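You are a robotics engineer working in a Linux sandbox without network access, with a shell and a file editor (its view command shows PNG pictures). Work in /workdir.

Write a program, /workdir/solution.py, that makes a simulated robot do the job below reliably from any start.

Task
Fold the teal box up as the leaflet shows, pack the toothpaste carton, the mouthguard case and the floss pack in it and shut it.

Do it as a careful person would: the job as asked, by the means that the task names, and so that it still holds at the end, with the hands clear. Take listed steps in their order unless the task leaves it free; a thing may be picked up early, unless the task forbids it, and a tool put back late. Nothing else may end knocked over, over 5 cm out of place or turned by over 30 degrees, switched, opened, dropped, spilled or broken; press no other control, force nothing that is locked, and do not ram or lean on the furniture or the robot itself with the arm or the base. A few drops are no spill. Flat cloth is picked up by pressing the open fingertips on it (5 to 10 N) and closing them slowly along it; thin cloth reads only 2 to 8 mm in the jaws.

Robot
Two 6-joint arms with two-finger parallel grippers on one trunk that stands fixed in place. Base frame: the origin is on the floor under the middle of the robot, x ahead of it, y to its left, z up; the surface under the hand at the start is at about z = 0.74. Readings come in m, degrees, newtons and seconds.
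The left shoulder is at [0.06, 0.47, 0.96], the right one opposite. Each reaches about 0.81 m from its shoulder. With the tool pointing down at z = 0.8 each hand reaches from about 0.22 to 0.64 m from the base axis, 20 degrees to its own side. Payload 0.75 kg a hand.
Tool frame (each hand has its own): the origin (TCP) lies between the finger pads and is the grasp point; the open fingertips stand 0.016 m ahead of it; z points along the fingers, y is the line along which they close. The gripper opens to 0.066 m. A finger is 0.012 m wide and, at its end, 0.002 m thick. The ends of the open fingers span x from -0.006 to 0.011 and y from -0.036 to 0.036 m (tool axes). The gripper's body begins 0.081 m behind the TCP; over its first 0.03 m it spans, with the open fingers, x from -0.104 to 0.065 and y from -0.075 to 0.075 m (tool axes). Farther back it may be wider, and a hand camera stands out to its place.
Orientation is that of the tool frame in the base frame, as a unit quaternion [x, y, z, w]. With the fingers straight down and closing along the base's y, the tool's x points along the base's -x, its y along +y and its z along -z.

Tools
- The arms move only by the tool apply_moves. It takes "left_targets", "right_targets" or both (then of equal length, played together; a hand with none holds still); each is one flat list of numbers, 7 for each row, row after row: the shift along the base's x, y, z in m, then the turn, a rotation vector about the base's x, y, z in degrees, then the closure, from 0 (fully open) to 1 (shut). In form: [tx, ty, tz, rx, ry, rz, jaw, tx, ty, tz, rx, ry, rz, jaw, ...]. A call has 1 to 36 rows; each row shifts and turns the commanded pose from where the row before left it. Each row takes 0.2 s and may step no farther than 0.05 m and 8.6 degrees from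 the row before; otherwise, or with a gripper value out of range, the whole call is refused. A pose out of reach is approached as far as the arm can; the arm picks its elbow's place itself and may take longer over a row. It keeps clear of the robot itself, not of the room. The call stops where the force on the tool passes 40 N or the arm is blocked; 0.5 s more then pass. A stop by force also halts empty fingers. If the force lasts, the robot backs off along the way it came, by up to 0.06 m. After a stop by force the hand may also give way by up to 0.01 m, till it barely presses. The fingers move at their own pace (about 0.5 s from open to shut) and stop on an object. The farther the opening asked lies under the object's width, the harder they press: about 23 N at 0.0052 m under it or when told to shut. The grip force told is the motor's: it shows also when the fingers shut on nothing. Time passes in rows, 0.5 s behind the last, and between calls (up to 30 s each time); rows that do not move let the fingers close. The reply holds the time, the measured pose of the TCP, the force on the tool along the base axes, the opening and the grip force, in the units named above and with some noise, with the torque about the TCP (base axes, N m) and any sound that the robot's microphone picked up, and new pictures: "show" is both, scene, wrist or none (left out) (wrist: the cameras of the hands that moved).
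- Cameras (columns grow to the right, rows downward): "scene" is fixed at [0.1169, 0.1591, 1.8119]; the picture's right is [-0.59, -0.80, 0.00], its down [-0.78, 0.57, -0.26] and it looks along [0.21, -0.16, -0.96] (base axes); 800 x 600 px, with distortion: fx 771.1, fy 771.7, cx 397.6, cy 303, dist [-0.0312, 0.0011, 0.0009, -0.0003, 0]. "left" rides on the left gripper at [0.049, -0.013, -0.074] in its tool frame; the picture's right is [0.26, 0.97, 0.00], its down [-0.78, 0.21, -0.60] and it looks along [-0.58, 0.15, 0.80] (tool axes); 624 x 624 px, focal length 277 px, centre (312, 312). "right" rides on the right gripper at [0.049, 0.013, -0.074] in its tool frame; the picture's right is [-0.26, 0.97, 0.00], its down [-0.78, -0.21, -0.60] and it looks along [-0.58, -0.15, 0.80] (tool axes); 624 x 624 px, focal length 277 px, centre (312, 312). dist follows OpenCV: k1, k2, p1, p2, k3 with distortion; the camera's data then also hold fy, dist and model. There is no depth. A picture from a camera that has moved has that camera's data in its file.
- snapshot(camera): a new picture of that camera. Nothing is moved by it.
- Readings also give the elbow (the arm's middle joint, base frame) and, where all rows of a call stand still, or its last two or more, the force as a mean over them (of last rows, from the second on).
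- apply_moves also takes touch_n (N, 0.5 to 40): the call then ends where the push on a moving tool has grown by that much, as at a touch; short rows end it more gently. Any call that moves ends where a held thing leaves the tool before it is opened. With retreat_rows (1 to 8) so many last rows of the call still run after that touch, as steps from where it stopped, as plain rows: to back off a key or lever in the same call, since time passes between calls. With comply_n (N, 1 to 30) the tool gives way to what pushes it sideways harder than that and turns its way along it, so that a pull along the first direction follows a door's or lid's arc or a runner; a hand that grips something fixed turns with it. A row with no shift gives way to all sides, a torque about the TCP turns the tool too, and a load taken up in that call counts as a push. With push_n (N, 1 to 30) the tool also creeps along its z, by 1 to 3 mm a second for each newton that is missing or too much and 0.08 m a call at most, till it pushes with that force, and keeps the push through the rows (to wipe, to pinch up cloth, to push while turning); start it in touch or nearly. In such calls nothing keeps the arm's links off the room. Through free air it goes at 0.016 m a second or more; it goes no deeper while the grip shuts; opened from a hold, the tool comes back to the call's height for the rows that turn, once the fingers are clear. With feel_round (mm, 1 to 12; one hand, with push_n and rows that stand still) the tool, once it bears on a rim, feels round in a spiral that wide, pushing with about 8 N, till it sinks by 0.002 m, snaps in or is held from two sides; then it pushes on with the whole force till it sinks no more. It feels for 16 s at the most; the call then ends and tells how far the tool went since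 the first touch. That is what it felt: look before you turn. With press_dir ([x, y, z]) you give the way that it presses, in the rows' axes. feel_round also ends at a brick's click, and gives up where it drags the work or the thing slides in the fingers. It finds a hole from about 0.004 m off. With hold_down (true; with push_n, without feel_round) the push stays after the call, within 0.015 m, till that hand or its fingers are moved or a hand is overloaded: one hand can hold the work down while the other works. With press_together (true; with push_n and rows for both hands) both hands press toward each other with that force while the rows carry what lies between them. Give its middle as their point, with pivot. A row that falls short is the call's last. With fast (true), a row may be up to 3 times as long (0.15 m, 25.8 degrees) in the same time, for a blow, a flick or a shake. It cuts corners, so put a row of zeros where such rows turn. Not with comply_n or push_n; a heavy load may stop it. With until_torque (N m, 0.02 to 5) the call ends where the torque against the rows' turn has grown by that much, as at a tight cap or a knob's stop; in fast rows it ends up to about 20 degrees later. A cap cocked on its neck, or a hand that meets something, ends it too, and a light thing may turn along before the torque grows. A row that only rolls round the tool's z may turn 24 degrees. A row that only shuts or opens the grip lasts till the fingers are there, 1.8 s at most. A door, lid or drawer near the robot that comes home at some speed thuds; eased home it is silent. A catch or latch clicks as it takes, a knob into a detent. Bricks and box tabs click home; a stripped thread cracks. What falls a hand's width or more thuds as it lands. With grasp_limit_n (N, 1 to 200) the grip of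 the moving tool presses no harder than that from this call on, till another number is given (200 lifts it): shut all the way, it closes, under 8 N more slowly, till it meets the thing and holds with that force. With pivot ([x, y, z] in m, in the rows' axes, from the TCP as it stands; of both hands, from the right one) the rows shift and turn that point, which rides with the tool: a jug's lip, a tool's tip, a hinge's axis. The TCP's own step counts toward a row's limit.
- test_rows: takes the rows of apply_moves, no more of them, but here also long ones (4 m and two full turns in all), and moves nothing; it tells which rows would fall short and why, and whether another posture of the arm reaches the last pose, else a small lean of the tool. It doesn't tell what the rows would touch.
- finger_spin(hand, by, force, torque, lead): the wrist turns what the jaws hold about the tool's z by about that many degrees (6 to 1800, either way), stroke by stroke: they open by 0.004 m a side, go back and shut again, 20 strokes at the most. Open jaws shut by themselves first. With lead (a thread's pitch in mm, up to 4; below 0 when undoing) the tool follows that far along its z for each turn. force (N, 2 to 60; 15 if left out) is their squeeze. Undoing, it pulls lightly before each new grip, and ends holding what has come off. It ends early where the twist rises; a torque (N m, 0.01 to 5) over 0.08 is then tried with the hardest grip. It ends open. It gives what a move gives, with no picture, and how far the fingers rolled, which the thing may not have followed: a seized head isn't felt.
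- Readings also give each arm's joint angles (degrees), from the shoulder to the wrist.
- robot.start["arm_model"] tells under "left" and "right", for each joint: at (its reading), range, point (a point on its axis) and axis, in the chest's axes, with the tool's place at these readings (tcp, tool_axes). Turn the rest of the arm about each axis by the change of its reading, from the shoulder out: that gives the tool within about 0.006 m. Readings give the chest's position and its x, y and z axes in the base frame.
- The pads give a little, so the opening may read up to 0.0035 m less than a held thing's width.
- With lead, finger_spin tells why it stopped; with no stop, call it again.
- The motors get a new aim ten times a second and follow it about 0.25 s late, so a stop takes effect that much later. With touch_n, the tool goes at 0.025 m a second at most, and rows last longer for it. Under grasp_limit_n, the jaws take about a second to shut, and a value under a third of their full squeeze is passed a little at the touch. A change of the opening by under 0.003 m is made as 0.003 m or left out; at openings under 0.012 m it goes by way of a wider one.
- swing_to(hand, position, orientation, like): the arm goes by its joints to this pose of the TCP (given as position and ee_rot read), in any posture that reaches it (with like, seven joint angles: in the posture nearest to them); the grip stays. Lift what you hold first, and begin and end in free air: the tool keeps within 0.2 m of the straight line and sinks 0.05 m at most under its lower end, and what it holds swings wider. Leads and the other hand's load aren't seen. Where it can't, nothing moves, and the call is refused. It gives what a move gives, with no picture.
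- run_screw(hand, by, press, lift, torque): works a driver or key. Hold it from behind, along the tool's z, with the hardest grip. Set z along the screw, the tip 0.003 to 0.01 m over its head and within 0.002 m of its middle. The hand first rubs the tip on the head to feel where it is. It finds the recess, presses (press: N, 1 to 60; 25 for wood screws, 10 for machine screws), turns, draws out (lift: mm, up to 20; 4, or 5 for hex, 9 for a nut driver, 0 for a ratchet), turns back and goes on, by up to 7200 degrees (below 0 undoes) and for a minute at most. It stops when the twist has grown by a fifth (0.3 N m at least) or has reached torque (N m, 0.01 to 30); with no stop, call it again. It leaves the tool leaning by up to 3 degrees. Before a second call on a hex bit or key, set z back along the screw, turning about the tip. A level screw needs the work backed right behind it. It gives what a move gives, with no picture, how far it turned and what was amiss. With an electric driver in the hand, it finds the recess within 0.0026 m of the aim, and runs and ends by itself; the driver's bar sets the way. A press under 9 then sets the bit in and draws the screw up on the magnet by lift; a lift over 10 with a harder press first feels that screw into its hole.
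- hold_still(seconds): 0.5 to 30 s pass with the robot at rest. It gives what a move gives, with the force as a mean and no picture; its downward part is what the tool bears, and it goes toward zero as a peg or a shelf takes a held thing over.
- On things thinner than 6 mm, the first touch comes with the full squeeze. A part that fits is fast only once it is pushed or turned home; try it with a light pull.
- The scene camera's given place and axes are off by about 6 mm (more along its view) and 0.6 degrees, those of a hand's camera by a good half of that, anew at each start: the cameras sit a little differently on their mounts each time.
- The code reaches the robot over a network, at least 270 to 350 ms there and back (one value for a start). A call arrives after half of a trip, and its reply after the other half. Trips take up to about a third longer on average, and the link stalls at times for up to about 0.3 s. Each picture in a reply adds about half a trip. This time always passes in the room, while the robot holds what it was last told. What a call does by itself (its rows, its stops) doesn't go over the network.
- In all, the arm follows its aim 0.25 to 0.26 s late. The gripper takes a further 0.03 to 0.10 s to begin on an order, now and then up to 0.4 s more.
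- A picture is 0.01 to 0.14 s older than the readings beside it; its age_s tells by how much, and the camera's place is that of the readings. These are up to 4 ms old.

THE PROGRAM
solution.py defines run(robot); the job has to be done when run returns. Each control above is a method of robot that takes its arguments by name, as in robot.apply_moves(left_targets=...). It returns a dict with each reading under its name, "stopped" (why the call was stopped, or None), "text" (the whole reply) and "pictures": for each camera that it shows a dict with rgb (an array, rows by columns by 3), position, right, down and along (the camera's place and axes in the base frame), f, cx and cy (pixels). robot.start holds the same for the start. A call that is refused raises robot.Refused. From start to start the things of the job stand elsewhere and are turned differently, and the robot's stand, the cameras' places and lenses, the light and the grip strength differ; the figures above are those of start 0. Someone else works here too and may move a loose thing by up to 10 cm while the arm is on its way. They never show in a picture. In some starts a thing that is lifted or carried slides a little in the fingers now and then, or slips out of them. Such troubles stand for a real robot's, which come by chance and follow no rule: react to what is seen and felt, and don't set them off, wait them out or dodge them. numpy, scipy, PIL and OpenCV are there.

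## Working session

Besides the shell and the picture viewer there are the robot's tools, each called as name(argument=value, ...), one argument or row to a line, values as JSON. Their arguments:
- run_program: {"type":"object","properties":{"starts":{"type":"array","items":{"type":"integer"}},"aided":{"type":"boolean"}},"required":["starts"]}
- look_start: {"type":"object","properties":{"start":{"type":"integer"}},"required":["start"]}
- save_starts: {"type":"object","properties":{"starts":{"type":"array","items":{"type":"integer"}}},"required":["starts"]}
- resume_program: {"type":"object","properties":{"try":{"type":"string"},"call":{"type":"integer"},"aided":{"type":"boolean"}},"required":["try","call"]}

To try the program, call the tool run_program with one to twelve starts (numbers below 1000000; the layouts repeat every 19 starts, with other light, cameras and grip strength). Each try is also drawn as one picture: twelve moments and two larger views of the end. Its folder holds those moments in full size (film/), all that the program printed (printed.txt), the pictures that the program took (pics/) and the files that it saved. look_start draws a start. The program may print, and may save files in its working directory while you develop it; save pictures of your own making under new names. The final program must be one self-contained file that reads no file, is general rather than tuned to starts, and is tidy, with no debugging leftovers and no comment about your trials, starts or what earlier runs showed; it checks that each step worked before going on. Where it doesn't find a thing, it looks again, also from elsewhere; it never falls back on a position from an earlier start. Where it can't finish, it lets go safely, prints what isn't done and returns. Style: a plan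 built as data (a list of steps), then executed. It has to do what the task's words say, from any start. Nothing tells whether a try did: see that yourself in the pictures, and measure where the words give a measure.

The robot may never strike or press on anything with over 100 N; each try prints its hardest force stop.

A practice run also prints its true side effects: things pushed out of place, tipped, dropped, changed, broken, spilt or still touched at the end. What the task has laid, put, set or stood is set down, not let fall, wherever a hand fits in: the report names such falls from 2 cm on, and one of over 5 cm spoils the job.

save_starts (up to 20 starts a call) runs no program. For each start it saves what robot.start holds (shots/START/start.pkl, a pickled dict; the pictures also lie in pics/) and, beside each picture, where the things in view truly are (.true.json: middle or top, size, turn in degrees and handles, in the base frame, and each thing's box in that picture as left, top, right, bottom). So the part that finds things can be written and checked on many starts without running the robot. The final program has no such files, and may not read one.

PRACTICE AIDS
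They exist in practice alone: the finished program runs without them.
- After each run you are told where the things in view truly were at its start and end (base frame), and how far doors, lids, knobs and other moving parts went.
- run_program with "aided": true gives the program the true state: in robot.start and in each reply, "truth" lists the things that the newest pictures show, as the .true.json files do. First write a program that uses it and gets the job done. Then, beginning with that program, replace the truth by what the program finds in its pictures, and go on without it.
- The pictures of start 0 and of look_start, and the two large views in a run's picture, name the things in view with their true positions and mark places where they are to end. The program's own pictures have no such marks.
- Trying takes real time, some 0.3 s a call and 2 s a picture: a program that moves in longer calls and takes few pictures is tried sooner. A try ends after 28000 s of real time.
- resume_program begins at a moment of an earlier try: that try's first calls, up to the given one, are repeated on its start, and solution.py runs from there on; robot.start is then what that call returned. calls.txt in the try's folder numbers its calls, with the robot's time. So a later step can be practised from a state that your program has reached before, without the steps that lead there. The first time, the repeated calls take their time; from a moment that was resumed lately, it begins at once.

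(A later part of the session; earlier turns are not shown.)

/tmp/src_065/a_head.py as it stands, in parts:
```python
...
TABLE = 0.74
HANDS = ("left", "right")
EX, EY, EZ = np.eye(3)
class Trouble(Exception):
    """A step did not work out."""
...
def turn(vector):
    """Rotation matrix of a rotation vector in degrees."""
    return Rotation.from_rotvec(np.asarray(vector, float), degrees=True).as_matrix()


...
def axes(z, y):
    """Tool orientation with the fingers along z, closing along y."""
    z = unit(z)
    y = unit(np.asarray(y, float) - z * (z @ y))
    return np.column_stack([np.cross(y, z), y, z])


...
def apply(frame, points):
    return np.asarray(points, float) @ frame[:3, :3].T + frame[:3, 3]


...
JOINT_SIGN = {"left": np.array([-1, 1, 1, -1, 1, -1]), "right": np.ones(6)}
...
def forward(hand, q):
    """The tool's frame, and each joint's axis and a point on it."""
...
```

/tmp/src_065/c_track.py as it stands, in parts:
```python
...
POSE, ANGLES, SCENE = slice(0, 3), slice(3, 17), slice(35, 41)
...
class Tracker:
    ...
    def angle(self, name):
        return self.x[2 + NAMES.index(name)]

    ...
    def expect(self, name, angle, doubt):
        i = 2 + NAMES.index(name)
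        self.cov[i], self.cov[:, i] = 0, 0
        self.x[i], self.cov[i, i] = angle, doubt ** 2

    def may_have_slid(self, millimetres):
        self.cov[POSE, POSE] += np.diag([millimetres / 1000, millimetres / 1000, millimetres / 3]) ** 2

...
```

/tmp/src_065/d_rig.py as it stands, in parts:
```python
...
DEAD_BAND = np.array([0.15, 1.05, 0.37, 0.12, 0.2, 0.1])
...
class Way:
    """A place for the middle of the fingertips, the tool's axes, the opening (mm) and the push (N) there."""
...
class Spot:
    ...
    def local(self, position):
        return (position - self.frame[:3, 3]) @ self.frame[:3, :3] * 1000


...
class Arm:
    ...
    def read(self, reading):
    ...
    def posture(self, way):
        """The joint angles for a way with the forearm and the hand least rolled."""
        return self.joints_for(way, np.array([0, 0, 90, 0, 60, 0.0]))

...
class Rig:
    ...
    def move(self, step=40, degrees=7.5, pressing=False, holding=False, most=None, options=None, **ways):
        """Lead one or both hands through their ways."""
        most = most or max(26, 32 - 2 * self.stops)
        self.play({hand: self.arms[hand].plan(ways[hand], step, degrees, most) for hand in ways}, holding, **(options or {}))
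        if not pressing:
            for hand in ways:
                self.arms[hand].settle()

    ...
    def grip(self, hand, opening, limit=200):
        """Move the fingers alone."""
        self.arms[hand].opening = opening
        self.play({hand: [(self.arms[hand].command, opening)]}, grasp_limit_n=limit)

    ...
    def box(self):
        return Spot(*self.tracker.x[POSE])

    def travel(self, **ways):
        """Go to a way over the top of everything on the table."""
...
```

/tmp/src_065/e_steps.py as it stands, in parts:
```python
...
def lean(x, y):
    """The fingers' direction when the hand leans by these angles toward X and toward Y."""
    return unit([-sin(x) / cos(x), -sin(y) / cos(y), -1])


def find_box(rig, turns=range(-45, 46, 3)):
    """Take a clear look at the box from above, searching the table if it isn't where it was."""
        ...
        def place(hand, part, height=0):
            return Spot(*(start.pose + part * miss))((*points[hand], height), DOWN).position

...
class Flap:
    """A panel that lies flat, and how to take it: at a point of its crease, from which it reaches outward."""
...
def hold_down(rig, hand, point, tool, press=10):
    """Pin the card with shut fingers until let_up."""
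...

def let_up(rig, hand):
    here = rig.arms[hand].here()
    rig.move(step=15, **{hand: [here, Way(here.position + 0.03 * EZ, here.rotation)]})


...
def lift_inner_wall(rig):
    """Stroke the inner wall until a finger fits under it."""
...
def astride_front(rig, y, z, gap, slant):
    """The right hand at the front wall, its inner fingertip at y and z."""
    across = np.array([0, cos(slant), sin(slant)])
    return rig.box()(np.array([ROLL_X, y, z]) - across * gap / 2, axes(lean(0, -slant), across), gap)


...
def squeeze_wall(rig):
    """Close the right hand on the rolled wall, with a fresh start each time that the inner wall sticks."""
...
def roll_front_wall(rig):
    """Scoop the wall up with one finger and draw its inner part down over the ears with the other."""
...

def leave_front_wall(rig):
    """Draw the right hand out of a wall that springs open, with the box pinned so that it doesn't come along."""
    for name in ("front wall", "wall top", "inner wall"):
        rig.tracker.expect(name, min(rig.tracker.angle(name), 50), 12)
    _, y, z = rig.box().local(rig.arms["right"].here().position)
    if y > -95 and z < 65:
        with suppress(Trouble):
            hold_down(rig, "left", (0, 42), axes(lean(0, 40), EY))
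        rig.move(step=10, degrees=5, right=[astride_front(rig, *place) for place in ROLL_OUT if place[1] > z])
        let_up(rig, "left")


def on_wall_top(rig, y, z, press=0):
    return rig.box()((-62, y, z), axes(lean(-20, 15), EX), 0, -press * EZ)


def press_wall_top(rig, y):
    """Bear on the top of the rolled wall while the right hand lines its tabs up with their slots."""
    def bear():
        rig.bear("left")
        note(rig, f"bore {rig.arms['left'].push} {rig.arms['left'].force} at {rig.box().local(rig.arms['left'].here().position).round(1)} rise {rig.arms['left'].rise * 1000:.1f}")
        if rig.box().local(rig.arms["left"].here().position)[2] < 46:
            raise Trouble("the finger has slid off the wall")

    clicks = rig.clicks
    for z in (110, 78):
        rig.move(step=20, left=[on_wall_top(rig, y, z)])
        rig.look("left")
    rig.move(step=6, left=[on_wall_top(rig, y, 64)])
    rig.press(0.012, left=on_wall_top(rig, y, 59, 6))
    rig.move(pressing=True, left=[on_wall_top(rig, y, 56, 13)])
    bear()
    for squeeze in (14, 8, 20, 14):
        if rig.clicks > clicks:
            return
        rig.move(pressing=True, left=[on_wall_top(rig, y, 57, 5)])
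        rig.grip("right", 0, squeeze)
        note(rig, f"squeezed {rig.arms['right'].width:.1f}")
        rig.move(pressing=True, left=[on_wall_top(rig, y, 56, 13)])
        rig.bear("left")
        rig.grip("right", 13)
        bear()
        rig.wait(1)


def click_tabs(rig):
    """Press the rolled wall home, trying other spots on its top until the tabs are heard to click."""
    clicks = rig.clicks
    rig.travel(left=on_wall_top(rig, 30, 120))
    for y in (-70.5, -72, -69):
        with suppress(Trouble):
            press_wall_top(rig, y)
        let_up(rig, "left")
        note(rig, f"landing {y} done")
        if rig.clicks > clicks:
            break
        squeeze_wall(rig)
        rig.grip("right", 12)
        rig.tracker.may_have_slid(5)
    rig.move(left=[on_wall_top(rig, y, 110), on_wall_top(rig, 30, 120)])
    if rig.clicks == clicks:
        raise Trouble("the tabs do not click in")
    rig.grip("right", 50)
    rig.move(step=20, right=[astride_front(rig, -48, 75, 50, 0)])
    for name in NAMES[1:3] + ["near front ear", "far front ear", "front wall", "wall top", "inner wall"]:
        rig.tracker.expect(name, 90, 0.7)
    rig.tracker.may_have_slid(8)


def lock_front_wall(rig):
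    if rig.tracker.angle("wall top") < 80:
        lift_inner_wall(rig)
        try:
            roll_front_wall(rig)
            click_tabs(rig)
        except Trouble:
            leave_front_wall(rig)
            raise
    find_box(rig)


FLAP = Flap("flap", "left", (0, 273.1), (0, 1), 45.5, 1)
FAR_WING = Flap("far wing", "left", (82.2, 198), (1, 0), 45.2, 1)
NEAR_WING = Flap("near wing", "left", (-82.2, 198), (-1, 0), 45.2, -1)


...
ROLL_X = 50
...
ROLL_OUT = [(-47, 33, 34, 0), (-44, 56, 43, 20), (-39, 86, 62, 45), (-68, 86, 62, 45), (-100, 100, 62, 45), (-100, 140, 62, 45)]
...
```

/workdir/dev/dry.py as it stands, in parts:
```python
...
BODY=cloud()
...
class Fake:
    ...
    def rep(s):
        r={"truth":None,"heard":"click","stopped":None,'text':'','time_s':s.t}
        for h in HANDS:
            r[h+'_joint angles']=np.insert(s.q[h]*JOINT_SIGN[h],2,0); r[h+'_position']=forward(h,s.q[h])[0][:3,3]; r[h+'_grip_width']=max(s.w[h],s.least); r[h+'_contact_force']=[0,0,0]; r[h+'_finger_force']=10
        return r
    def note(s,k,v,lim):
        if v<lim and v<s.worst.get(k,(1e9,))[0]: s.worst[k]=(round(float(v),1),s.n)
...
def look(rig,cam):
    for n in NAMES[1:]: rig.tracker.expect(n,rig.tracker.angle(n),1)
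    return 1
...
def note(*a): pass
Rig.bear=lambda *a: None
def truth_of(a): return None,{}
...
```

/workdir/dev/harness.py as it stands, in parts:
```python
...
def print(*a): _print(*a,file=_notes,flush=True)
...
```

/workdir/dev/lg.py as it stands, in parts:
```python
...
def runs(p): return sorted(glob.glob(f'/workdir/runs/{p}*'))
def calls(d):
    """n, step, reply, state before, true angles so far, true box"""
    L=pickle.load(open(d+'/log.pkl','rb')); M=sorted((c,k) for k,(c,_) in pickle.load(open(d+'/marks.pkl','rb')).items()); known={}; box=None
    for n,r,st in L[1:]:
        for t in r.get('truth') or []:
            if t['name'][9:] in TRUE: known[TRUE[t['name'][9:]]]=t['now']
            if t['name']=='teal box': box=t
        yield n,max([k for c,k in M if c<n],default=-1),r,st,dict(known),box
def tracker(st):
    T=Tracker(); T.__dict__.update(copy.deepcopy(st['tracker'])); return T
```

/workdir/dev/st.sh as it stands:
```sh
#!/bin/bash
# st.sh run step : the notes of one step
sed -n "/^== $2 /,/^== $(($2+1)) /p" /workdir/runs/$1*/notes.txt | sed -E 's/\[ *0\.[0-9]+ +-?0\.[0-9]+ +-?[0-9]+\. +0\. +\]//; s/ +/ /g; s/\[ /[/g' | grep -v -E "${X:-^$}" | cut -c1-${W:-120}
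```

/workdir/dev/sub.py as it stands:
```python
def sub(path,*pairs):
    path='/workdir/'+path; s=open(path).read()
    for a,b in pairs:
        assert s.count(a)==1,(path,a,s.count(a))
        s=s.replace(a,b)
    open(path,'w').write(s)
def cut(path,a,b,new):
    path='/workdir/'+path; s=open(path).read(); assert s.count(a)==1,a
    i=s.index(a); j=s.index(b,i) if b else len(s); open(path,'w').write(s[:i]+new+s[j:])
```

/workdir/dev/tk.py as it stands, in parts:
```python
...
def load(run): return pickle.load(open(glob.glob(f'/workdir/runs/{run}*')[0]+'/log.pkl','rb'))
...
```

```bash
cd /workdir && W=170 X='lag=' dev/st.sh 065_start205 9 | head -90; W=150 dev/st.sh 065_start205 7 | head; W=150 dev/st.sh 065_start205 8
```

```text
== 9 roll the front wall over the ears and click it in call 463 t=936.8
495 STOP stopped in row 9 (right hand): the held thing left the tool; the commanded pose is now the measured one
 497 squeezed w=8.2 f=33.1 top=56
500 REACH row 5 (row 5: the arm would meet the other arm; short by 0.004 m and 0.0 degrees)
502 REACH row 1 (row 1: the arm would meet the other arm; short by 0.015 m and 1.0 degrees)
503 REACH row 2 (row 2: the arm would meet the other arm; short by 0.024 m and 1.0 degrees)
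504 STOP stopped in row 1 (right hand): the held thing left the tool; the commanded pose is now the measured one
504 REACH row 1 (row 1: the arm would meet the other arm; short by 0.009 m and 0.0 degrees)
505 REACH row 1 (row 1: the arm would meet the other arm; short by 0.011 m and 1.0 degrees)
 507 TROUBLE a place is out of reach ['lock_front_wall', 'click_tabs', 'let_up'] nfe=87 ffe=86 front=52 top=31 inner=72
 511 see left 0.83 d[2. -3.9 -0.5]
531 STOP stopped in row 1 (right hand): the held thing left the tool; the commanded pose is now the measured one
 533 squeezed w=8.2 f=33.2 nfe=90 top=58 inner=121
536 REACH row 6 (row 6: the arm would meet the other arm; short by 0.015 m and 0.0 degrees)
 537 landing -70.5 done 
 538 squeezed w=8.6 f=21.9 
540 REACH row 1 (row 1: the arm would meet the other arm; short by 0.018 m and 1.0 degrees)
 541 landing -72 done ffe=90 top=57
 542 squeezed w=8.2 f=33.2 top=59
544 REACH row 2 (row 2: the arm would meet the other arm; short by 0.006 m and 0.0 degrees)
546 REACH row 1 (row 1: the arm would meet the other arm; short by 0.019 m and 1.0 degrees)
 547 landing -69 done top=57
 548 squeezed w=8.6 f=26.9 
550 REACH row 2 (row 2: the arm would meet the other arm; short by 0.005 m and 0.0 degrees)
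 552 see left 0.00 d[1.6 -5.2 0.1]
 557 TROUBLE the tabs do not click in ['lock_front_wall', 'click_tabs'] nfe=87 front=52 top=33 inner=72
 564 see left 0.89 d[2.5 -4. -1.1] ffe=86(90)
 569 see right 1.00 d[1.5 -2. -1.1] ffe=86(90)
583 STOP stopped in row 6 (right hand): the held thing left the tool; the commanded pose is now the measured one
 585 squeezed w=8.6 f=19.0 top=58 inner=121
588 REACH row 6 (row 6: the arm would meet the other arm; short by 0.009 m and 0.0 degrees)
589 REACH row 2 (row 2: the arm would meet the other arm; short by 0.017 m and 1.0 degrees)
590 REACH row 1 (row 1: the arm would meet the other arm; short by 0.006 m and 0.0 degrees)
 591 see left 0.00 d[4.5 -5. -1.1]
592 REACH row 3 (row 3: the arm would meet the other arm; short by 0.004 m and 3.0 degrees)
593 REACH row 11 (row 11: the arm would meet the other arm; short by 0.007 m and 2.0 degrees)
594 REACH row 1 (row 1: the arm would meet the other arm; short by 0.033 m and 3.0 degrees)
 594 TROUBLE a place is out of reach ['lock_front_wall', 'leave_front_wall', 'move'] inner=119
 602 see scene 0.97 d[2.5 -3.3 -0.4] nfe=87(90) front=52(50) top=33(50) inner=72(50)
 604 see left 0.86 d[2.4 -3.3 -0.4] nfe=87(90) ffe=86(90) front=52(50) top=33(50) inner=72(50)
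 609 see right 0.99 d[0.4 -1.3 -0.5] nfe=87(90) ffe=86(90) front=52 top=33(50) inner=72(50)
622 STOP stopped in row 9 (right hand): the held thing left the tool; the commanded pose is now the measured one
 624 squeezed w=8.2 f=20.2 top=58 inner=121
627 REACH row 6 (row 6: the arm would meet the other arm; short by 0.004 m and 0.0 degrees)
629 REACH row 1 (row 1: the arm would meet the other arm; short by 0.008 m and 0.0 degrees)
630 REACH row 2 (row 2: the arm would meet the other arm; short by 0.032 m and 2.0 degrees)
631 REACH row 1 (row 1: the arm would meet the other arm; short by 0.016 m and 0.0 degrees)
632 REACH row 1 (row 1: the arm would meet the other arm; short by 0.03 m and 2.0 degrees)
 632 TROUBLE a place is out of reach ['lock_front_wall', 'leave_front_wall', 'move'] top=57 inner=119
 640 see scene 0.98 d[2.5 -3.8 -0.3] nfe=86(90) front=52(50) top=33(50) inner=72(50)
 642 see left 0.90 d[2.5 -3.8 -0.3] nfe=86(90) ffe=86(90) front=52(50) top=33(50) inner=72(50)
 647 see right 1.00 d[1.5 -1.8 -0.3] nfe=86(90) ffe=86(90) front=52(50) top=33(50) inner=72(50)
658 STOP stopped in row 2 (right hand): the held thing left the tool; the commanded pose is now the measured one
 660 squeezed w=8.2 f=32.9 [0.354 0.035 3. 1. ] front=90 top=58 inner=122
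 664 see left 0.97 d[1.9 -3.9 0. ] top=55(57) inner=120
 666 see left 0.97 d[1.5 -3.9 0.1] top=55(57) inner=120
 670 bore [0. 0. -21.283] [-1.5 -3.4 35.7] at [-62. -71.5 58.7] rise 0.0 [0.354 0.033 3. 2. ] top=70 inner=106
 672 squeezed 8.2 top=72 inner=109
675 HEARD click, click
 675 bore [0. 0. -21.083] [-2.6 3.2 34.7] at [-61.8 -70.4 56.9] rise 0.0 ns=89 fs=89 top=86 inner=94
 677 landing -70.5 done top=90 inner=89
678 REACH row 1 (row 1: the arm would meet the other arm; short by 0.023 m and 1.0 degrees)
679 REACH row 1 (row 1: the arm would meet the other arm; short by 0.034 m and 0.0 degrees)
680 REACH row 1 (row 1: the arm would meet the other arm; short by 0.025 m and 2.0 degrees)
 680 TROUBLE a place is out of reach ['lock_front_wall', 'leave_front_wall', 'move'] 
681 REACH row 1 (row 1: the arm would meet the other arm; short by 0.009 m and 1.0 degrees)
 688 see left 0.00 d[2.7 -3.5 -0.7]
 704 squeezed w=8.2 f=33.0 inner=91
 708 see left 0.96 d[0.7 -5.1 -0.3] top=88(57) inner=91(120)
 710 see left 0.99 d[-0. -4.6 -0.1] top=88(57) inner=91(120)
 714 bore [0. 0. -21.685] [-4.8 6.8 36.3] at [-62.5 -70.9 57.2] rise 0.0 [0.356 0.034 4. 1. ] top=92 inner=89
 716 squeezed 8.6 
 719 bore [0. 0. -21.042] [-5.5 10.8 33. ] at [-62.2 -70.6 56.9] rise 0.0 top=94 inner=87
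 722 squeezed 8.6 
 726 bore [0. 0. -22.781] [-2.1 -1.3 36.6] at [-62.2 -70.9 56.8] rise 0.0 
 729 squeezed 8.6 
 732 bore [0. 0. -20.813] [-1.9 0. 35.5] at [-62.3 -70.8 56.7] rise 0.0 
 735 squeezed 8.6 
 738 bore [0. 0. -21.225] [-6.3 13. 33.2] at [-61.9 -70.7 56.6] rise 0.0 
 740 landing -70.5 done 
 741 squeezed w=8.2 f=33.5 
743 REACH row 1 (row 1: the arm would meet the other arm; short by 0.005 m and 0.0 degrees)
 744 see left 0.96 d[0.8 -4.7 -0.1] top=93(57) inner=86(120)
 746 see left 0.97 d[1.1 -4.6 -0.3] top=93(57) inner=86(120)
 751 bore [0. 0. -21.313] [-3. 4.8 35.2] at [-61.7 -73.9 59.1] rise -2.3 [0.357 0.032 4. 3. ]
 753 squeezed 8.6 
 756 bore [0. 0. -20.282] [-3.3 2.5 34.1] at [-61.3 -72.9 58.7] rise -2.3 [0.357 0.032 5. 1. ]
 759 squeezed 8.6 
 762 bore [0. 0. -21.313] [-3.7 5.8 37.5] at [-61. -72.8 58.7] rise -2.3 
 765 squeezed 8.6 
== 7 fold the front ears in call 384 t=None
 408 let go ffe=86
 420 let go nfe=87
== 8 lift the edge of the front wall call 423 t=None
== 8 lift the edge of the front wall call 423 t=None
439 STOP stopped in row 3 (right hand): the held thing left the tool; the commanded pose is now the measured one
 441 w 56.2 P20 2:56/8 8:56/8 11:56/7 14:55/7 17:55/7 24:55/6 33:54/7 42:40/0 [0.351 0. 0. 0. ] ffe=93 inner=10
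 444 see scene 0.98 d[2.3 -3.7 -0.2] ffe=91(87)
 445 rest 20 ffe=87
 458 w 56.2 P17 2:56/5 8:56/9 11:55/8 14:55/8 17:55/7 24:55/6 33:52/8 42:48/9 fs=87 top=11 inner=44
 461 see scene 0.97 d[2.1 -3.6 -0.8] top=-0 inner=19(36)
 462 rest 36 fs=85 ffe=85 top=0 inner=19
== 9 roll the front wall over the ears and click it in call 463 t=936.8
```

```bash
cd /workdir && cat dev/lg.py | head -30; grep -c "meet the other arm" runs/06[2345]*/notes.txt | grep -v ':0'; for d in runs/06[45]*; do echo -n "$(basename $d) "; grep -h "bore" $d/notes.txt | grep -o -E '\[ *0\.[0-9]+ +-?0\.[0-9]* +-?[0-9]+\. +[0-9]+\. +\]' | head -1; done | paste - - | sed -E 's/ +/ /g'
```

```text
import sys,glob,pickle,re,copy
for f in sorted(glob.glob('/workdir/src/?_*.py')): exec(open(f).read())
np.set_printoptions(precision=1,suppress=True,linewidth=200)
TRUE={'left side':'near side','right side':'far side','left front ear':'near front ear','right front ear':'far front ear','left back ear':'near back ear','right back ear':'far back ear','front wall':'front wall','wall top':'wall top','inner wall':'inner wall','back wall':'back wall','lid':'lid','left lid wing':'near wing','right lid wing':'far wing','lid flap':'flap'}
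def runs(p): return sorted(glob.glob(f'/workdir/runs/{p}*'))
def calls(d):
    """n, step, reply, state before, true angles so far, true box"""
    L=pickle.load(open(d+'/log.pkl','rb')); M=sorted((c,k) for k,(c,_) in pickle.load(open(d+'/marks.pkl','rb')).items()); known={}; box=None
    for n,r,st in L[1:]:
        for t in r.get('truth') or []:
            if t['name'][9:] in TRUE: known[TRUE[t['name'][9:]]]=t['now']
            if t['name']=='teal box': box=t
        yield n,max([k for c,k in M if c<n],default=-1),r,st,dict(known),box
def tracker(st):
    T=Tracker(); T.__dict__.update(copy.deepcopy(st['tracker'])); return T
runs/063_start205/notes.txt:1
runs/065_start205/notes.txt:28
runs/065_start214/notes.txt:1
064_start122 064_start200 [ 0.352 -0.001 -1. 2. ]	064_start201 [0.358 0.008 0. 3. ]
064_start202 [0.357 0.01 2. 1. ]	064_start203 [0.357 0.015 1. 2. ]
064_start204 [ 0.368 0.01 -4. 4. ]	064_start207 [0.369 0.002 0. 3. ]
064_start208 [ 0.376 0.02 -2. 1. ]	064_start209 [ 0.351 -0.002 0. 2. ]
064_start211 064_start216 [ 0.358 -0.004 1. 0. ]	064_start232 [0.361 0.023 2. 1. ]
065_start122 [ 0.366 -0.003 0. 2. ]	065_start203 [ 0.366 0.001 -1. 2. ]
065_start205 [0.354 0.033 3. 2. ]	065_start206 [0.36 0.005 1. 2. ]
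065_start209 [0.357 0.009 1. 3. ]	065_start210 [0.358 0.017 1. 1. ]
065_start211 [ 0.377 0.004 -4. 1. ]	065_start212 [0.354 0.007 0. 2. ]
065_start213 [ 0.359 -0.001 -1. 3. ]	065_start214 [0.36 0.002 2. 1. ]
065_start215 [ 0.362 -0.004 0. 1. ]	065_start216 [0.361 0.001 0. 3. ]
```

```bash
cd /workdir && grep -h "meet the other arm" runs/065_start214/notes.txt runs/063_start205/notes.txt; cat > /tmp/cl.py <<'EOF'
import sys; sys.argv=['x']; __name__='m'
exec(open('/workdir/dev/dry.py').read())
def clear(box,lx=-20,ly=15,closing=EX,X=-62,z=57,rx=50):
    global ROLL_X; ROLL_X=rx
    rig.tracker.x[POSE]=box
    L=rig.box()((X,-70.5,z),axes(lean(lx,ly),closing),0); R=astride_front(rig,-58,17,12,0)
    q={'left':rig.arms['left'].posture(L),'right':rig.arms['right'].posture(R)}
    P={h:apply(forward(h,q[h])[0],BODY) for h in HANDS}
    d,i=cKDTree(P['left']).query(P['right']); k=d.argmin()
    A={h:np.linspace(*forward(h,q[h])[2][[2,3]],30) for h in HANDS}
    f=[cKDTree(P[a]).query(A[b]) for a,b in (HANDS,HANDS[::-1])]
    fl=[(round(x[0].min()*1000),x[0].argmin(),(BODY[x[1][x[0].argmin()]]*1000).round()) for x in f]
    print(box,lx,ly,z,'hands',round(d[k]*1000),(BODY[i[k]]*1000).round(),(BODY[k]*1000).round(),'| Lhand-Rfore',*fl[0],'| Rhand-Lfore',fl[1][0],'ff',round(cKDTree(A['left']).query(A['right'])[0].min()*1000))
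    return q
for b in ((0.345,-0.015,0),(0.36,0.002,2),(0.376,0.02,-2),(0.361,0.023,2),(0.363,0.033,0),(0.354,0.035,3)):
    for z in (57,110): q=clear(b,z=z)
print(q)
EOF
S=205 python3 /tmp/cl.py
```

```text
484 REACH  row 1 (row 1: the arm would meet the other arm; short by 0.006 m and 0.0 degrees)
565 REACH  row 5 (row 5: the arm would meet the other arm; short by 0.006 m and 0.0 degrees)
(0.345, -0.015, 0) -20 15 57 hands 28 [ 21.  75. -78.] [  67.   28. -105.] | Lhand-Rfore 82 25 [ -35.   75. -111.] | Rhand-Lfore 153 ff 172
(0.345, -0.015, 0) -20 15 110 hands 42 [  7.  75. -78.] [  35.   21. -186.] | Lhand-Rfore 58 12 [-125.   25. -150.] | Rhand-Lfore 158 ff 171
(0.36, 0.002, 2) -20 15 57 hands 28 [ 21.  75. -78.] [  67.   28. -105.] | Lhand-Rfore 73 14 [-125.   25. -150.] | Rhand-Lfore 153 ff 168
(0.36, 0.002, 2) -20 15 110 hands 42 [  7.  75. -78.] [  35.   21. -186.] | Lhand-Rfore 46 12 [-125.   25. -137.] | Rhand-Lfore 158 ff 168
(0.376, 0.02, -2) -20 15 57 hands 28 [ 21.  75. -78.] [  67.   28. -105.] | Lhand-Rfore 73 14 [-125.   25. -150.] | Rhand-Lfore 153 ff 173
(0.376, 0.02, -2) -20 15 110 hands 42 [  7.  75. -78.] [  35.   21. -186.] | Lhand-Rfore 50 13 [-125.   25. -111.] | Rhand-Lfore 158 ff 177
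(0.361, 0.023, 2) -20 15 57 hands 28 [ 21.  75. -78.] [  67.   28. -105.] | Lhand-Rfore 68 14 [-125.   25. -150.] | Rhand-Lfore 153 ff 169
(0.361, 0.023, 2) -20 15 110 hands 42 [  7.  75. -78.] [  35.   21. -186.] | Lhand-Rfore 44 13 [-125.   25. -124.] | Rhand-Lfore 158 ff 172
(0.363, 0.033, 0) -20 15 57 hands 28 [ 21.  75. -78.] [  67.   28. -105.] | Lhand-Rfore 71 14 [-125.   25. -150.] | Rhand-Lfore 153 ff 173
(0.363, 0.033, 0) -20 15 110 hands 42 [  7.  75. -78.] [  35.   21. -186.] | Lhand-Rfore 48 13 [-125.   25. -111.] | Rhand-Lfore 158 ff 177
(0.354, 0.035, 3) -20 15 57 hands 28 [ 21.  75. -78.] [  67.   28. -105.] | Lhand-Rfore 66 14 [-125.   25. -150.] | Rhand-Lfore 153 ff 169
(0.354, 0.035, 3) -20 15 110 hands 42 [  7.  75. -78.] [  35.   21. -186.] | Lhand-Rfore 43 13 [-125.   25. -111.] | Rhand-Lfore 158 ff 173
{'left': array([-70.771,  34.403,  80.439,  19.945,  47.18 ,   2.334]), 'right': array([51.653, 56.814, 52.934,  0.   , 70.251, 48.653])}
```

```bash
cd /workdir && cat > /tmp/cl.py <<'EOF'
import sys; sys.argv=['x']; __name__='m'
exec(open('/workdir/dev/dry.py').read())
def clear(box,y,z,lx=-20,ly=15,roll=0,X=-62):
    rig.tracker.x[POSE]=box
    L=rig.box()((X,y,z),axes(lean(lx,ly),turn(EZ*roll)@EX),0); R=astride_front(rig,-58,17,12,0)
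    q={'left':rig.arms['left'].posture(L),'right':rig.arms['right'].posture(R)}
    P={h:apply(forward(h,q[h])[0],BODY) for h in HANDS}
    d,i=cKDTree(P['left']).query(P['right']); k=d.argmin()
    A=np.linspace(*forward('right',q['right'])[2][[2,3]],60)
    return round(d[k]*1000),round(cKDTree(P['left']).query(A)[0].min()*1000)
for b in ((0.36,0.002,2),(0.363,0.033,0),(0.345,0.045,3)):
  for kw in ({},dict(roll=15),dict(roll=-15),dict(roll=30),dict(ly=22),dict(lx=-12)):
    print(b,kw,[clear(b,y,z,**kw) for y,z in ((-70.5,57),(-70.5,64),(-70.5,78),(-70.5,94),(-70.5,110),(-70.5,130),(-62,72),(-50,80),(-35,100),(30,120))])
EOF
S=205 python3 /tmp/cl.py
```

```text
(0.36, 0.002, 2) {} [(28, 73), (35, 68), (42, 60), (42, 52), (42, 46), (42, 38), (41, 66), (41, 68), (41, 67), (66, 92)]
(0.36, 0.002, 2) {'roll': 15} [(28, 49), (34, 45), (34, 38), (34, 31), (35, 25), (34, 17), (35, 44), (35, 47), (35, 46), (60, 76)]
(0.36, 0.002, 2) {'roll': -15} [(29, 82), (35, 77), (36, 69), (36, 61), (36, 55), (36, 47), (37, 75), (40, 77), (44, 76), (62, 110)]
(0.36, 0.002, 2) {'roll': 30} [(28, 34), (34, 31), (33, 25), (33, 19), (33, 13), (33, 5), (32, 32), (35, 34), (34, 33), (35, 73)]
(0.36, 0.002, 2) {'ly': 22} [(26, 74), (33, 71), (40, 64), (40, 57), (40, 50), (40, 41), (40, 71), (40, 72), (40, 70), (77, 100)]
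(0.36, 0.002, 2) {'lx': -12} [(19, 56), (25, 51), (27, 42), (27, 34), (27, 29), (27, 24), (26, 48), (27, 49), (27, 51), (56, 81)]
(0.363, 0.033, 0) {} [(28, 70), (35, 67), (42, 61), (42, 55), (42, 48), (42, 40), (41, 68), (41, 70), (41, 68), (66, 96)]
(0.363, 0.033, 0) {'roll': 15} [(28, 48), (34, 46), (34, 40), (34, 34), (35, 27), (34, 19), (35, 46), (35, 49), (35, 47), (60, 80)]
(0.363, 0.033, 0) {'roll': -15} [(29, 80), (35, 76), (36, 69), (36, 63), (36, 56), (36, 49), (37, 76), (40, 78), (44, 76), (62, 111)]
(0.363, 0.033, 0) {'roll': 30} [(28, 35), (34, 32), (33, 27), (33, 20), (33, 14), (33, 11), (32, 33), (35, 35), (34, 34), (35, 76)]
(0.363, 0.033, 0) {'ly': 22} [(26, 75), (33, 72), (40, 66), (40, 58), (40, 51), (40, 43), (40, 72), (40, 73), (40, 70), (77, 105)]
(0.363, 0.033, 0) {'lx': -12} [(19, 52), (25, 49), (27, 43), (27, 38), (27, 34), (27, 27), (26, 49), (27, 53), (27, 55), (56, 85)]
(0.345, 0.045, 3) {} [(28, 67), (35, 64), (42, 58), (42, 52), (42, 45), (42, 37), (41, 65), (41, 67), (41, 66), (66, 94)]
(0.345, 0.045, 3) {'roll': 15} [(28, 46), (34, 43), (34, 38), (34, 31), (35, 25), (34, 16), (35, 44), (35, 46), (35, 45), (60, 80)]
(0.345, 0.045, 3) {'roll': -15} [(29, 79), (35, 75), (36, 68), (36, 61), (36, 55), (36, 48), (37, 74), (40, 77), (44, 75), (62, 111)]
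(0.345, 0.045, 3) {'roll': 30} [(28, 33), (34, 31), (33, 25), (33, 19), (33, 13), (33, 10), (32, 31), (35, 34), (34, 32), (35, 75)]
(0.345, 0.045, 3) {'ly': 22} [(26, 72), (33, 69), (40, 63), (40, 56), (40, 48), (40, 40), (40, 69), (40, 71), (40, 68), (77, 104)]
(0.345, 0.045, 3) {'lx': -12} [(19, 49), (25, 46), (27, 41), (27, 36), (27, 31), (27, 24), (26, 47), (27, 51), (27, 52), (56, 83)]
```

```bash
cd /workdir && cat > /tmp/cl2.py <<'EOF'
import sys; sys.argv=['x']; __name__='m'
exec(open('/workdir/dev/dry.py').read())
import pickle,glob
def cl(r):
    q={h:np.array(r[h+'_joint angles'])[[0,1,3,4,5,6]]*JOINT_SIGN[h] for h in HANDS}
    P={h:apply(forward(h,q[h])[0],BODY) for h in HANDS}
    d,i=cKDTree(P['left']).query(P['right']); k=d.argmin()
    A=np.linspace(*forward('right',q['right'])[2][[2,3]],60)
    e,j=cKDTree(P['left']).query(A)
    return round(d[k]*1000),round(e.min()*1000),int(e.argmin()),(BODY[j[e.argmin()]]*1000).round()
for d in sorted(glob.glob('/workdir/runs/065*')):
    L=pickle.load(open(d+'/log.pkl','rb')); M=pickle.load(open(d+'/marks.pkl','rb')); a=M[9][0]; b=M[10][0] if 10 in M else 700
    C=[(n,cl(r),'other arm' in r['text']) for n,r,_ in L[a+1:b] if 'left_position' in r]
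    print(d[-3:],'min hands',min(c[1][0] for c in C),'min fore',min(c[1][1] for c in C),[(n,c[0],c[1]) for n,c,f in C if f][:14])
EOF
S=205 python3 /tmp/cl2.py
```

```text
122 min hands 38 min fore 77 []
203 min hands 15 min fore 39 []
205 min hands 1 min fore 8 [(500, 23, 42), (502, 23, 41), (503, 23, 42), (504, 23, 41), (505, 23, 43), (536, 17, 35), (540, 16, 25), (544, 18, 21), (546, 19, 21), (550, 21, 22), (588, 23, 37), (589, 23, 37), (590, 22, 36), (592, 1, 8)]
206 min hands 28 min fore 47 []
209 min hands 18 min fore 46 []
210 min hands 33 min fore 55 []
211 min hands 33 min fore 64 []
212 min hands 33 min fore 56 []
213 min hands 28 min fore 52 []
214 min hands 29 min fore 38 [(484, 33, 39)]
215 min hands 40 min fore 39 []
216 min hands 31 min fore 48 []
```

```bash
cd /workdir && for f in runs/06[1-5]*/notes.txt; do awk '/^==/{s=$2} /HEARD/{$1=""; print "s" s, $0}' $f; done | sort | uniq -c; for d in runs/065*; do echo "$(basename $d | cut -c10-) $(grep -c 'bore' $d/notes.txt) $(grep 'squeezed w' $d/notes.txt | head -3 | awk '{printf "%s ", $3}') $(grep 'bore' $d/notes.txt | grep -o 'at \[.*rise [-0-9.]*' | head -2 | tr -s ' ' | tr '\n' ' ')"; done
```

```text
     28 s9  HEARD click, click
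122 3 w=8.2  at [-61.6 -71.7 55.5] rise 0.0 at [-62. -70.8 54.8] rise 0.0 
203 1 w=8.2  at [-60.3 -71.8 56.5] rise 0.0 
205 12 w=8.2 w=8.2 w=8.6  at [-62. -71.5 58.7] rise 0.0 at [-61.8 -70.4 56.9] rise 0.0 
206 3 w=2.0 w=8.5  at [-62.8 -72.8 58. ] rise -3.5 at [-62.2 -71.7 54.7] rise 0.0 
209 2 w=8.4  at [-59.5 -71.9 57.4] rise -2.4 at [-59.4 -70.2 55.7] rise -2.4 
210 2 w=8.0  at [-61.2 -71.6 57.7] rise -1.8 at [-61.3 -71. 55.5] rise -1.8 
211 2 w=8.3  at [-62.1 -72. 57.3] rise -2.4 at [-61.6 -69.5 54.8] rise -2.4 
212 1 w=8.2  at [-60.1 -70. 56.4] rise 0.0 
213 2 w=8.9  at [-62. -70.7 57.3] rise -6.1 at [-61.9 -69.3 54.8] rise -6.1 
214 1 w=8.4  at [-62.8 -70.4 55.8] rise 0.0 
215 2 w=8.2  at [-62.6 -72. 57.9] rise 0.0 at [-62.3 -70.8 55.7] rise 0.0 
216 2 w=8.8  at [-63.3 -71.7 57.6] rise -3.9 at [-62.8 -70.1 55.4] rise -3.9 
```

```bash
cd /workdir && cat > /tmp/e2.py <<'EOF'
exec(open('/workdir/dev/sub.py').read())
sub('src/e_steps.py',('''def let_up(rig, hand):
    here = rig.arms[hand].here()
    rig.move(step=15, **{hand: [here, Way(here.position + 0.03 * EZ, here.rotation)]})
''','''def let_up(rig, hand, height=0.03):
    here = rig.arms[hand].here()
    rig.move(step=15, **{hand: [here, Way(here.position + height * EZ, here.rotation)]})
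'''),
('''    clicks = rig.clicks
    for z in (110, 78):
        rig.move(step=20, left=[on_wall_top(rig, y, z)])
        rig.look("left")
    rig.move(step=6, left=[on_wall_top(rig, y, 64)])
''','''    for back, z in ((35, 100), (8, 76)):
        rig.move(step=20, left=[on_wall_top(rig, y + back, z)])
        rig.look("left")
    rig.move(step=6, left=[on_wall_top(rig, y, 70), on_wall_top(rig, y, 64)])
'''),
('''        if rig.clicks > clicks:
            return
''','''        if rig.clicks:
            return
'''))
cut('src/e_steps.py','def click_tabs(rig):','FLAP = Flap("flap"','''def click_tabs(rig):
    """Press the rolled wall home, trying other spots on its top until the tabs are heard to click."""
    rig.travel(left=on_wall_top(rig, 30, 120))
    for y in (-70.5, -72, -69):
        with suppress(Trouble):
            press_wall_top(rig, y)
        let_up(rig, "left", TABLE + 0.072 - rig.arms["left"].here().position[2])
        rig.move(step=20, left=[on_wall_top(rig, -35, 100), on_wall_top(rig, 30, 120)])
        note(rig, f"landing {y} done")
        if rig.clicks:
            return
        squeeze_wall(rig)
        rig.grip("right", 12)
        rig.tracker.may_have_slid(5)
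    raise Trouble("the tabs do not click in")


def leave_front_wall(rig):
    """Draw the right hand out. A wall that has not clicked springs open, and is pinned so as not to come along."""
    if rig.clicks:
        rig.grip("right", 50)
        rig.move(step=20, right=[astride_front(rig, -48, 75, 50, 0)])
        return
    for name in ("front wall", "wall top", "inner wall"):
        rig.tracker.expect(name, min(rig.tracker.angle(name), 50), 12)
    _, y, z = rig.box().local(rig.arms["right"].here().position)
    if y > -95 and z < 65:
        with suppress(Trouble):
            hold_down(rig, "left", (0, 42), axes(lean(0, 40), EY))
        rig.move(step=10, degrees=5, right=[astride_front(rig, *place) for place in ROLL_OUT if place[1] > z])
        let_up(rig, "left")


def lock_front_wall(rig):
    if not rig.clicks:
        lift_inner_wall(rig)
        try:
            roll_front_wall(rig)
            click_tabs(rig)
        finally:
            leave_front_wall(rig)
    for name in ("near side", "far side", "near front ear", "far front ear", "front wall", "wall top", "inner wall"):
        rig.tracker.expect(name, 90, 0.7)
    rig.tracker.may_have_slid(8)
    find_box(rig)


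''')
s=open('/workdir/src/e_steps.py').read()
i=s.index('def leave_front_wall(rig):'); j=s.index('def on_wall_top')
assert i<j
open('/workdir/src/e_steps.py','w').write(s[:i]+s[j:])
sub('dev/dry.py',('"heard":"click"','"heard":"click" if getattr(s,"click",0) else None'),("Rig.bear=lambda *a: None","Rig.bear=lambda *a: setattr(fake,'click',1)"))
EOF
python3 /tmp/e2.py && S=205 python3 dev/dry.py 8 2>&1 | cut -c1-200 | head -3
cat > /tmp/fs.py <<'EOF'
exec(open('/workdir/dev/lg.py').read())
import collections
for d in runs('065'):
    prev=None
    for n,s,r,st,k,b in calls(d):
        if r.get('stopped') and 'force' in r['stopped']:
            h='left' if 'left hand' in r['stopped'] else 'right'; a=st['arms'][h]
            print(d[-3:],n,s,h[0],'push',a['push'],'slack/db',(a['slack']/DEAD_BAND),'prevF',np.array(prev[h+'_contact_force']),'F',np.array(r[h+'_contact_force']),'q',a['joints'].round())
        if 'left_position' in r: prev=r
EOF
python3 /tmp/fs.py | tr -s ' '
```

```text
8 lift_inner_wall  t=512 {}
9 lock_front_wall  t=577 {'hands': (20.2, 23), 'r inner wall': (8.3, 19), 'forearm': (32.4, 23)}
10 fold_up flap t=668 {}
122 256 5 l push [ 0. 0. -16.3] slack/db [ 1. 1. -1. -1. 1. 1.] prevF [-16.2 12. 32.3] F [ 2.8 -2.8 0.4] q [-51. 28. 114. -1. 38. 34.]
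122 303 5 l push [ 0. 0. -15.] slack/db [ 1. 1. -1. 1. 1. 1.] prevF [-6. 5.3 26.9] F [ 0.9 -0.1 2.2] q [-48. 29. 112. 2. 34. 34.]
122 561 9 l push [ 0. 0. -22.] slack/db [ 1. 1. 1. 1. -1. -1.] prevF [-0.2 -3.6 23.4] F [-2.2 1.7 2.2] q [-72. 45. 71. 22. 45. 4.]
122 770 12 l push [ 0. 0. -19.8] slack/db [ 1. 1. -1. -1. 1. 1.] prevF [-9. 8.2 36.4] F [ 6.4 -4.7 -0.3] q [-53. 25. 121. 5. 32. 31.]
203 234 5 l push [ 0. 0. -19.8] slack/db [ 1. 1. -1. -1. 1. 1.] prevF [-7.7 8.2 36. ] F [ 2.2 -2.4 0.7] q [-51. 27. 116. -1. 37. 24.]
205 231 5 l push [ 0. 0. -19.8] slack/db [ 1. 1. -1. -1. 1. 1.] prevF [-4.9 5.8 33.9] F [ 3.5 -4.2 0.3] q [-54. 27. 117. 5. 36. 28.]
206 572 9 l push [ 0. 0. -20.6] slack/db [ 1. 1. 1. 1. -1. -1.] prevF [-2.1 1.2 26.3] F [ 0.4 -1.4 3.8] q [-70. 43. 75. 18. 44. 4.]
209 219 5 l push [ 0. 0. -19.8] slack/db [ 1. 1. -1. -1. 1. 1.] prevF [-1.2 1.2 34.7] F [-0.5 -1.3 3. ] q [-52. 27. 117. 1. 37. 28.]
209 285 5 l push [ 0. 0. -15.] slack/db [ 1. 1. -1. 1. 1. 1.] prevF [-10. 8.5 23.4] F [-0.5 -1.8 2.4] q [-47. 30. 110. -3. 42. 36.]
210 402 8 r push [ 0. 0. -19.8] slack/db [ 1. 1. -1. -1. 1. 1.] prevF [-7.1 -6.8 31.7] F [5.4 5.1 2.7] q [ 45. 33. 104. 4. 42. 46.]
210 765 12 l push [ 0. 0. -15.] slack/db [ 1. 1. -1. 1. 1. 1.] prevF [-6.7 8.3 24.5] F [ 2.4 -2.6 4.3] q [-46. 27. 117. 0. 35. 40.]
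212 654 12 l push [ 0. 0. -19.8] slack/db [ 1. 1. -1. -1. 1. 1.] prevF [-8.4 5.9 34.7] F [ 1.9 -1.8 5.4] q [-51. 25. 121. 5. 34. 32.]
214 684 12 l push [ 0. 0. -17.] slack/db [ 1. 1. -1. -1. 1. 1.] prevF [-6.8 5.5 33.7] F [ 0.7 -1.5 7. ] q [-53. 23. 125. 4. 27. 30.]
215 180 4 l push [ 0. 0. -15.] slack/db [ 1. 1. -1. -1. 1. 1.] prevF [ 9.4 -5.8 15.8] F [0.5 0. 1.3] q [-39. 41. 88. 0. 50. 55.]
216 208 5 l push [ 0. 0. -19.8] slack/db [ 1. 1. -1. -1. 1. 1.] prevF [-8.5 7.7 33.9] F [ 4. -5.4 1.2] q [-53. 27. 117. 1. 34. 26.]
```

```bash
cd /workdir && cat > /tmp/fs.py <<'EOF'
exec(open('/workdir/dev/lg.py').read())
import collections
S=collections.defaultdict(list)
for d in runs('065')+runs('064'):
    C=[(n,s,r) for n,s,r,st,k,b in calls(d)]
    for i,(n,s,r) in enumerate(C):
        a=r['args'][1]
        if s in (4,5,8,10,11,12) and a.get('grasp_limit_n')==8:
            h='left' if 'left_targets' in a else 'right'
            if a[h+'_targets'][-1]==1: continue
            F=lambda r: np.linalg.norm(r[h+'_contact_force'])
            seq=[]
            for _,_,q in C[i+1:i+9]:
                if q['args'][0]!='apply_moves': break
                if q['stopped'] and 'force' in q['stopped']: seq.append(99); break
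                seq.append(F(q))
            S[s].append((F(r),max(seq) if seq else 0,np.argmax(seq) if seq else 0))
for s,v in sorted(S.items()):
    v=np.array(v); ok=v[:,1]<90
    print(s,len(v),'pinF pct',np.percentile(v[:,0],[10,50,90,100]),'rise pct',np.percentile((v[:,1]-v[:,0])[ok],[10,50,90,100]),'stops at pinF/idx',v[~ok][:,[0,2]].round().tolist())
EOF
python3 /tmp/fs.py | tr -s ' '
```

```text
4 95 pinF pct [13.6 17.9 20.5 23.1] rise pct [ 3.5 6.5 9.6 11.5] stops at pinF/idx []
5 65 pinF pct [26.1 29.6 35.7 37.7] rise pct [2.1 4.1 7.1 9.3] stops at pinF/idx [[31.0, 1.0], [38.0, 0.0], [35.0, 0.0], [35.0, 0.0], [36.0, 0.0], [30.0, 0.0]]
8 65 pinF pct [12.9 28.7 32. 33.3] rise pct [ 2.6 5.4 8.7 12.1] stops at pinF/idx [[33.0, 0.0], [33.0, 0.0]]
10 66 pinF pct [21.5 26.6 31.3 36.4] rise pct [-0.2 2.6 5.5 6.8] stops at pinF/idx [[33.0, 1.0]]
11 57 pinF pct [14.4 18.1 21.9 22.6] rise pct [ 1.7 5.8 10. 12.8] stops at pinF/idx []
12 59 pinF pct [22.9 29. 35.5 38.4] rise pct [0.1 2.8 5.4 7.9] stops at pinF/idx [[38.0, 0.0], [36.0, 0.0]]
```

```bash
cd /workdir && W=140 dev/st.sh 065_start215 14 | head -24; W=150 X='press' dev/st.sh 065_start213 4 | tail -32 | head -22; awk 'length>120' src/*.py | grep -v 'note(' | cut -c1-150
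```

```text
== 14 pack the toothpaste carton call 812 t=None
 814 scene tooth [0.535 -0.386 90.7 ] d [8. -2.] 1
 816 see right 0.00 d[1.6 -3.9 0.9]
 816 right tooth [0.532 -0.386 90.7 ] d [5. -2.] 1
 818 see right 0.00 d[1.6 -3.9 0.9]
 818 right tooth [0.532 -0.386 91.4 ] d [5. -2.] 1
 818 grasp toothpaste carton (0, 0) 180 [0.346 0.029 -0.066] 
 820 see right 0.00 d[1.6 -3.9 0.9]
 820 right tooth [0.532 -0.386 91.4 ] d [5. -2.] 1
 822 see right 0.00 d[1.6 -3.9 0.9]
 822 right tooth [0.532 -0.386 91.4 ] d [5. -2.] 1
 824 holds 33.4 8.2 
826 STOP stopped in row 7 (right hand): the held thing left the tool; the commanded pose is now the measured one
 826 TROUBLE stopped in row 7 (right hand): the held thing left the tool; the commanded pose ['pack', 'carry', 'move'] 
 833 scene tooth [0.537 -0.384 90.7 ] d [8. -2.] 1
 835 right tooth [0.536 -0.387 90.7 ] d [7. -5.] 1
 837 right tooth [0.536 -0.386 90.7 ] d [7. -4.] 1
 837 grasp toothpaste carton (7, 0) 0 [0.347 0.031 -0.655] 
 839 right tooth [0.536 -0.386 90.7 ] d [7. -4.] 1
 841 right tooth [0.535 -0.386 90.7 ] d [6. -4.] 1
 843 holds 33.4 8.7 
 846 see right 0.78 d[2.6 -1.8 0.3]
 847 down 33.4 7.7 lag [-1.503 -0.55 -1.955] 
 850 right tooth [0.346 0.029 -0.655] d [3. -4.] 0
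== 4 fold the far side up call 58 t=None
 60 see left 0.83 d[3.8 1.9 -0.7]
 94 w 65.3 P20 2:65/7 8:65/7 11:65/7 14:44/0 
 98 rest 3 
 109 w 65.3 P17 2:65/7 8:65/8 11:64/8 14:64/7 17:64/7 24:43/0 fs=10
 113 rest 10 
 124 w 65.3 P17 2:65/6 8:64/7 11:64/7 14:63/8 17:63/7 24:41/0 fs=16
 128 rest 14 
 128 crept 
 142 judged far side 17.0 left 
 155 w 63.4 P17 2:63/7 8:62/7 11:62/8 14:61/6 17:60/7 24:48/5 33:48/7 42:48/7 fs=56
 158 see scene 1.00 d[4.7 1.1 -0.6] fs=29(31)
 159 rest 31 fs=29
 159 crept 
 173 judged far side 28.0 left 
 186 sweep 48/7 27/2 10/4 3/8 10/4 7/8 fs=125
 191 see scene 1.00 d[5. 1.1 -0.6] fs=71(75)
 198 over 65/0/P15 45/0/P15 28/0/P15 17/5/P13 4/0/P12 fs=129
 202 TROUBLE the far side does not bend over ['fold_up', 'bend_over'] fs=76
 219 judged far side 76.0 left 
 227 over 65/0/P15 44/0/P15 31/0/P15 18/5/P13 11/10/P12 fs=144 ffe=-17 fbe=-18
== 5 fold the near side up call 233 t=None
        self.play({hand: self.arms[hand].plan(ways[hand], step, degrees, most) for hand in ways}, holding, **(options or {}))
        points = {hand: (np.clip(1000 * (0.3 - start((0, y, 0), DOWN).position[0]), 0, 55), y) for hand, (y, *_) in spots.items()}
            self.go(self.way(behind + 5 + tilt / 8, tilt, gap, pin - tilt / 12, opening=narrowest), degrees=1.5 if tilt < 20 else 3)
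        span = (on_lid(rig, "flap", (0, 273.1 + depth, -1.5), 87, lid, flap) - on_lid(rig, "lid", (0, 129.6 + reach, -2), 87, lid))
        for place in ((57, 48, 29), (58, 75, 29), (60, 98, 29), (63, 110, 29), (69, 113, 28), (75, 112, 26), (81, 110, 22)):
ROLL_OUT = [(-47, 33, 34, 0), (-44, 56, 43, 20), (-39, 86, 62, 45), (-68, 86, 62, 45), (-100, 100, 62, 45), (-100, 140, 62, 45)]
```

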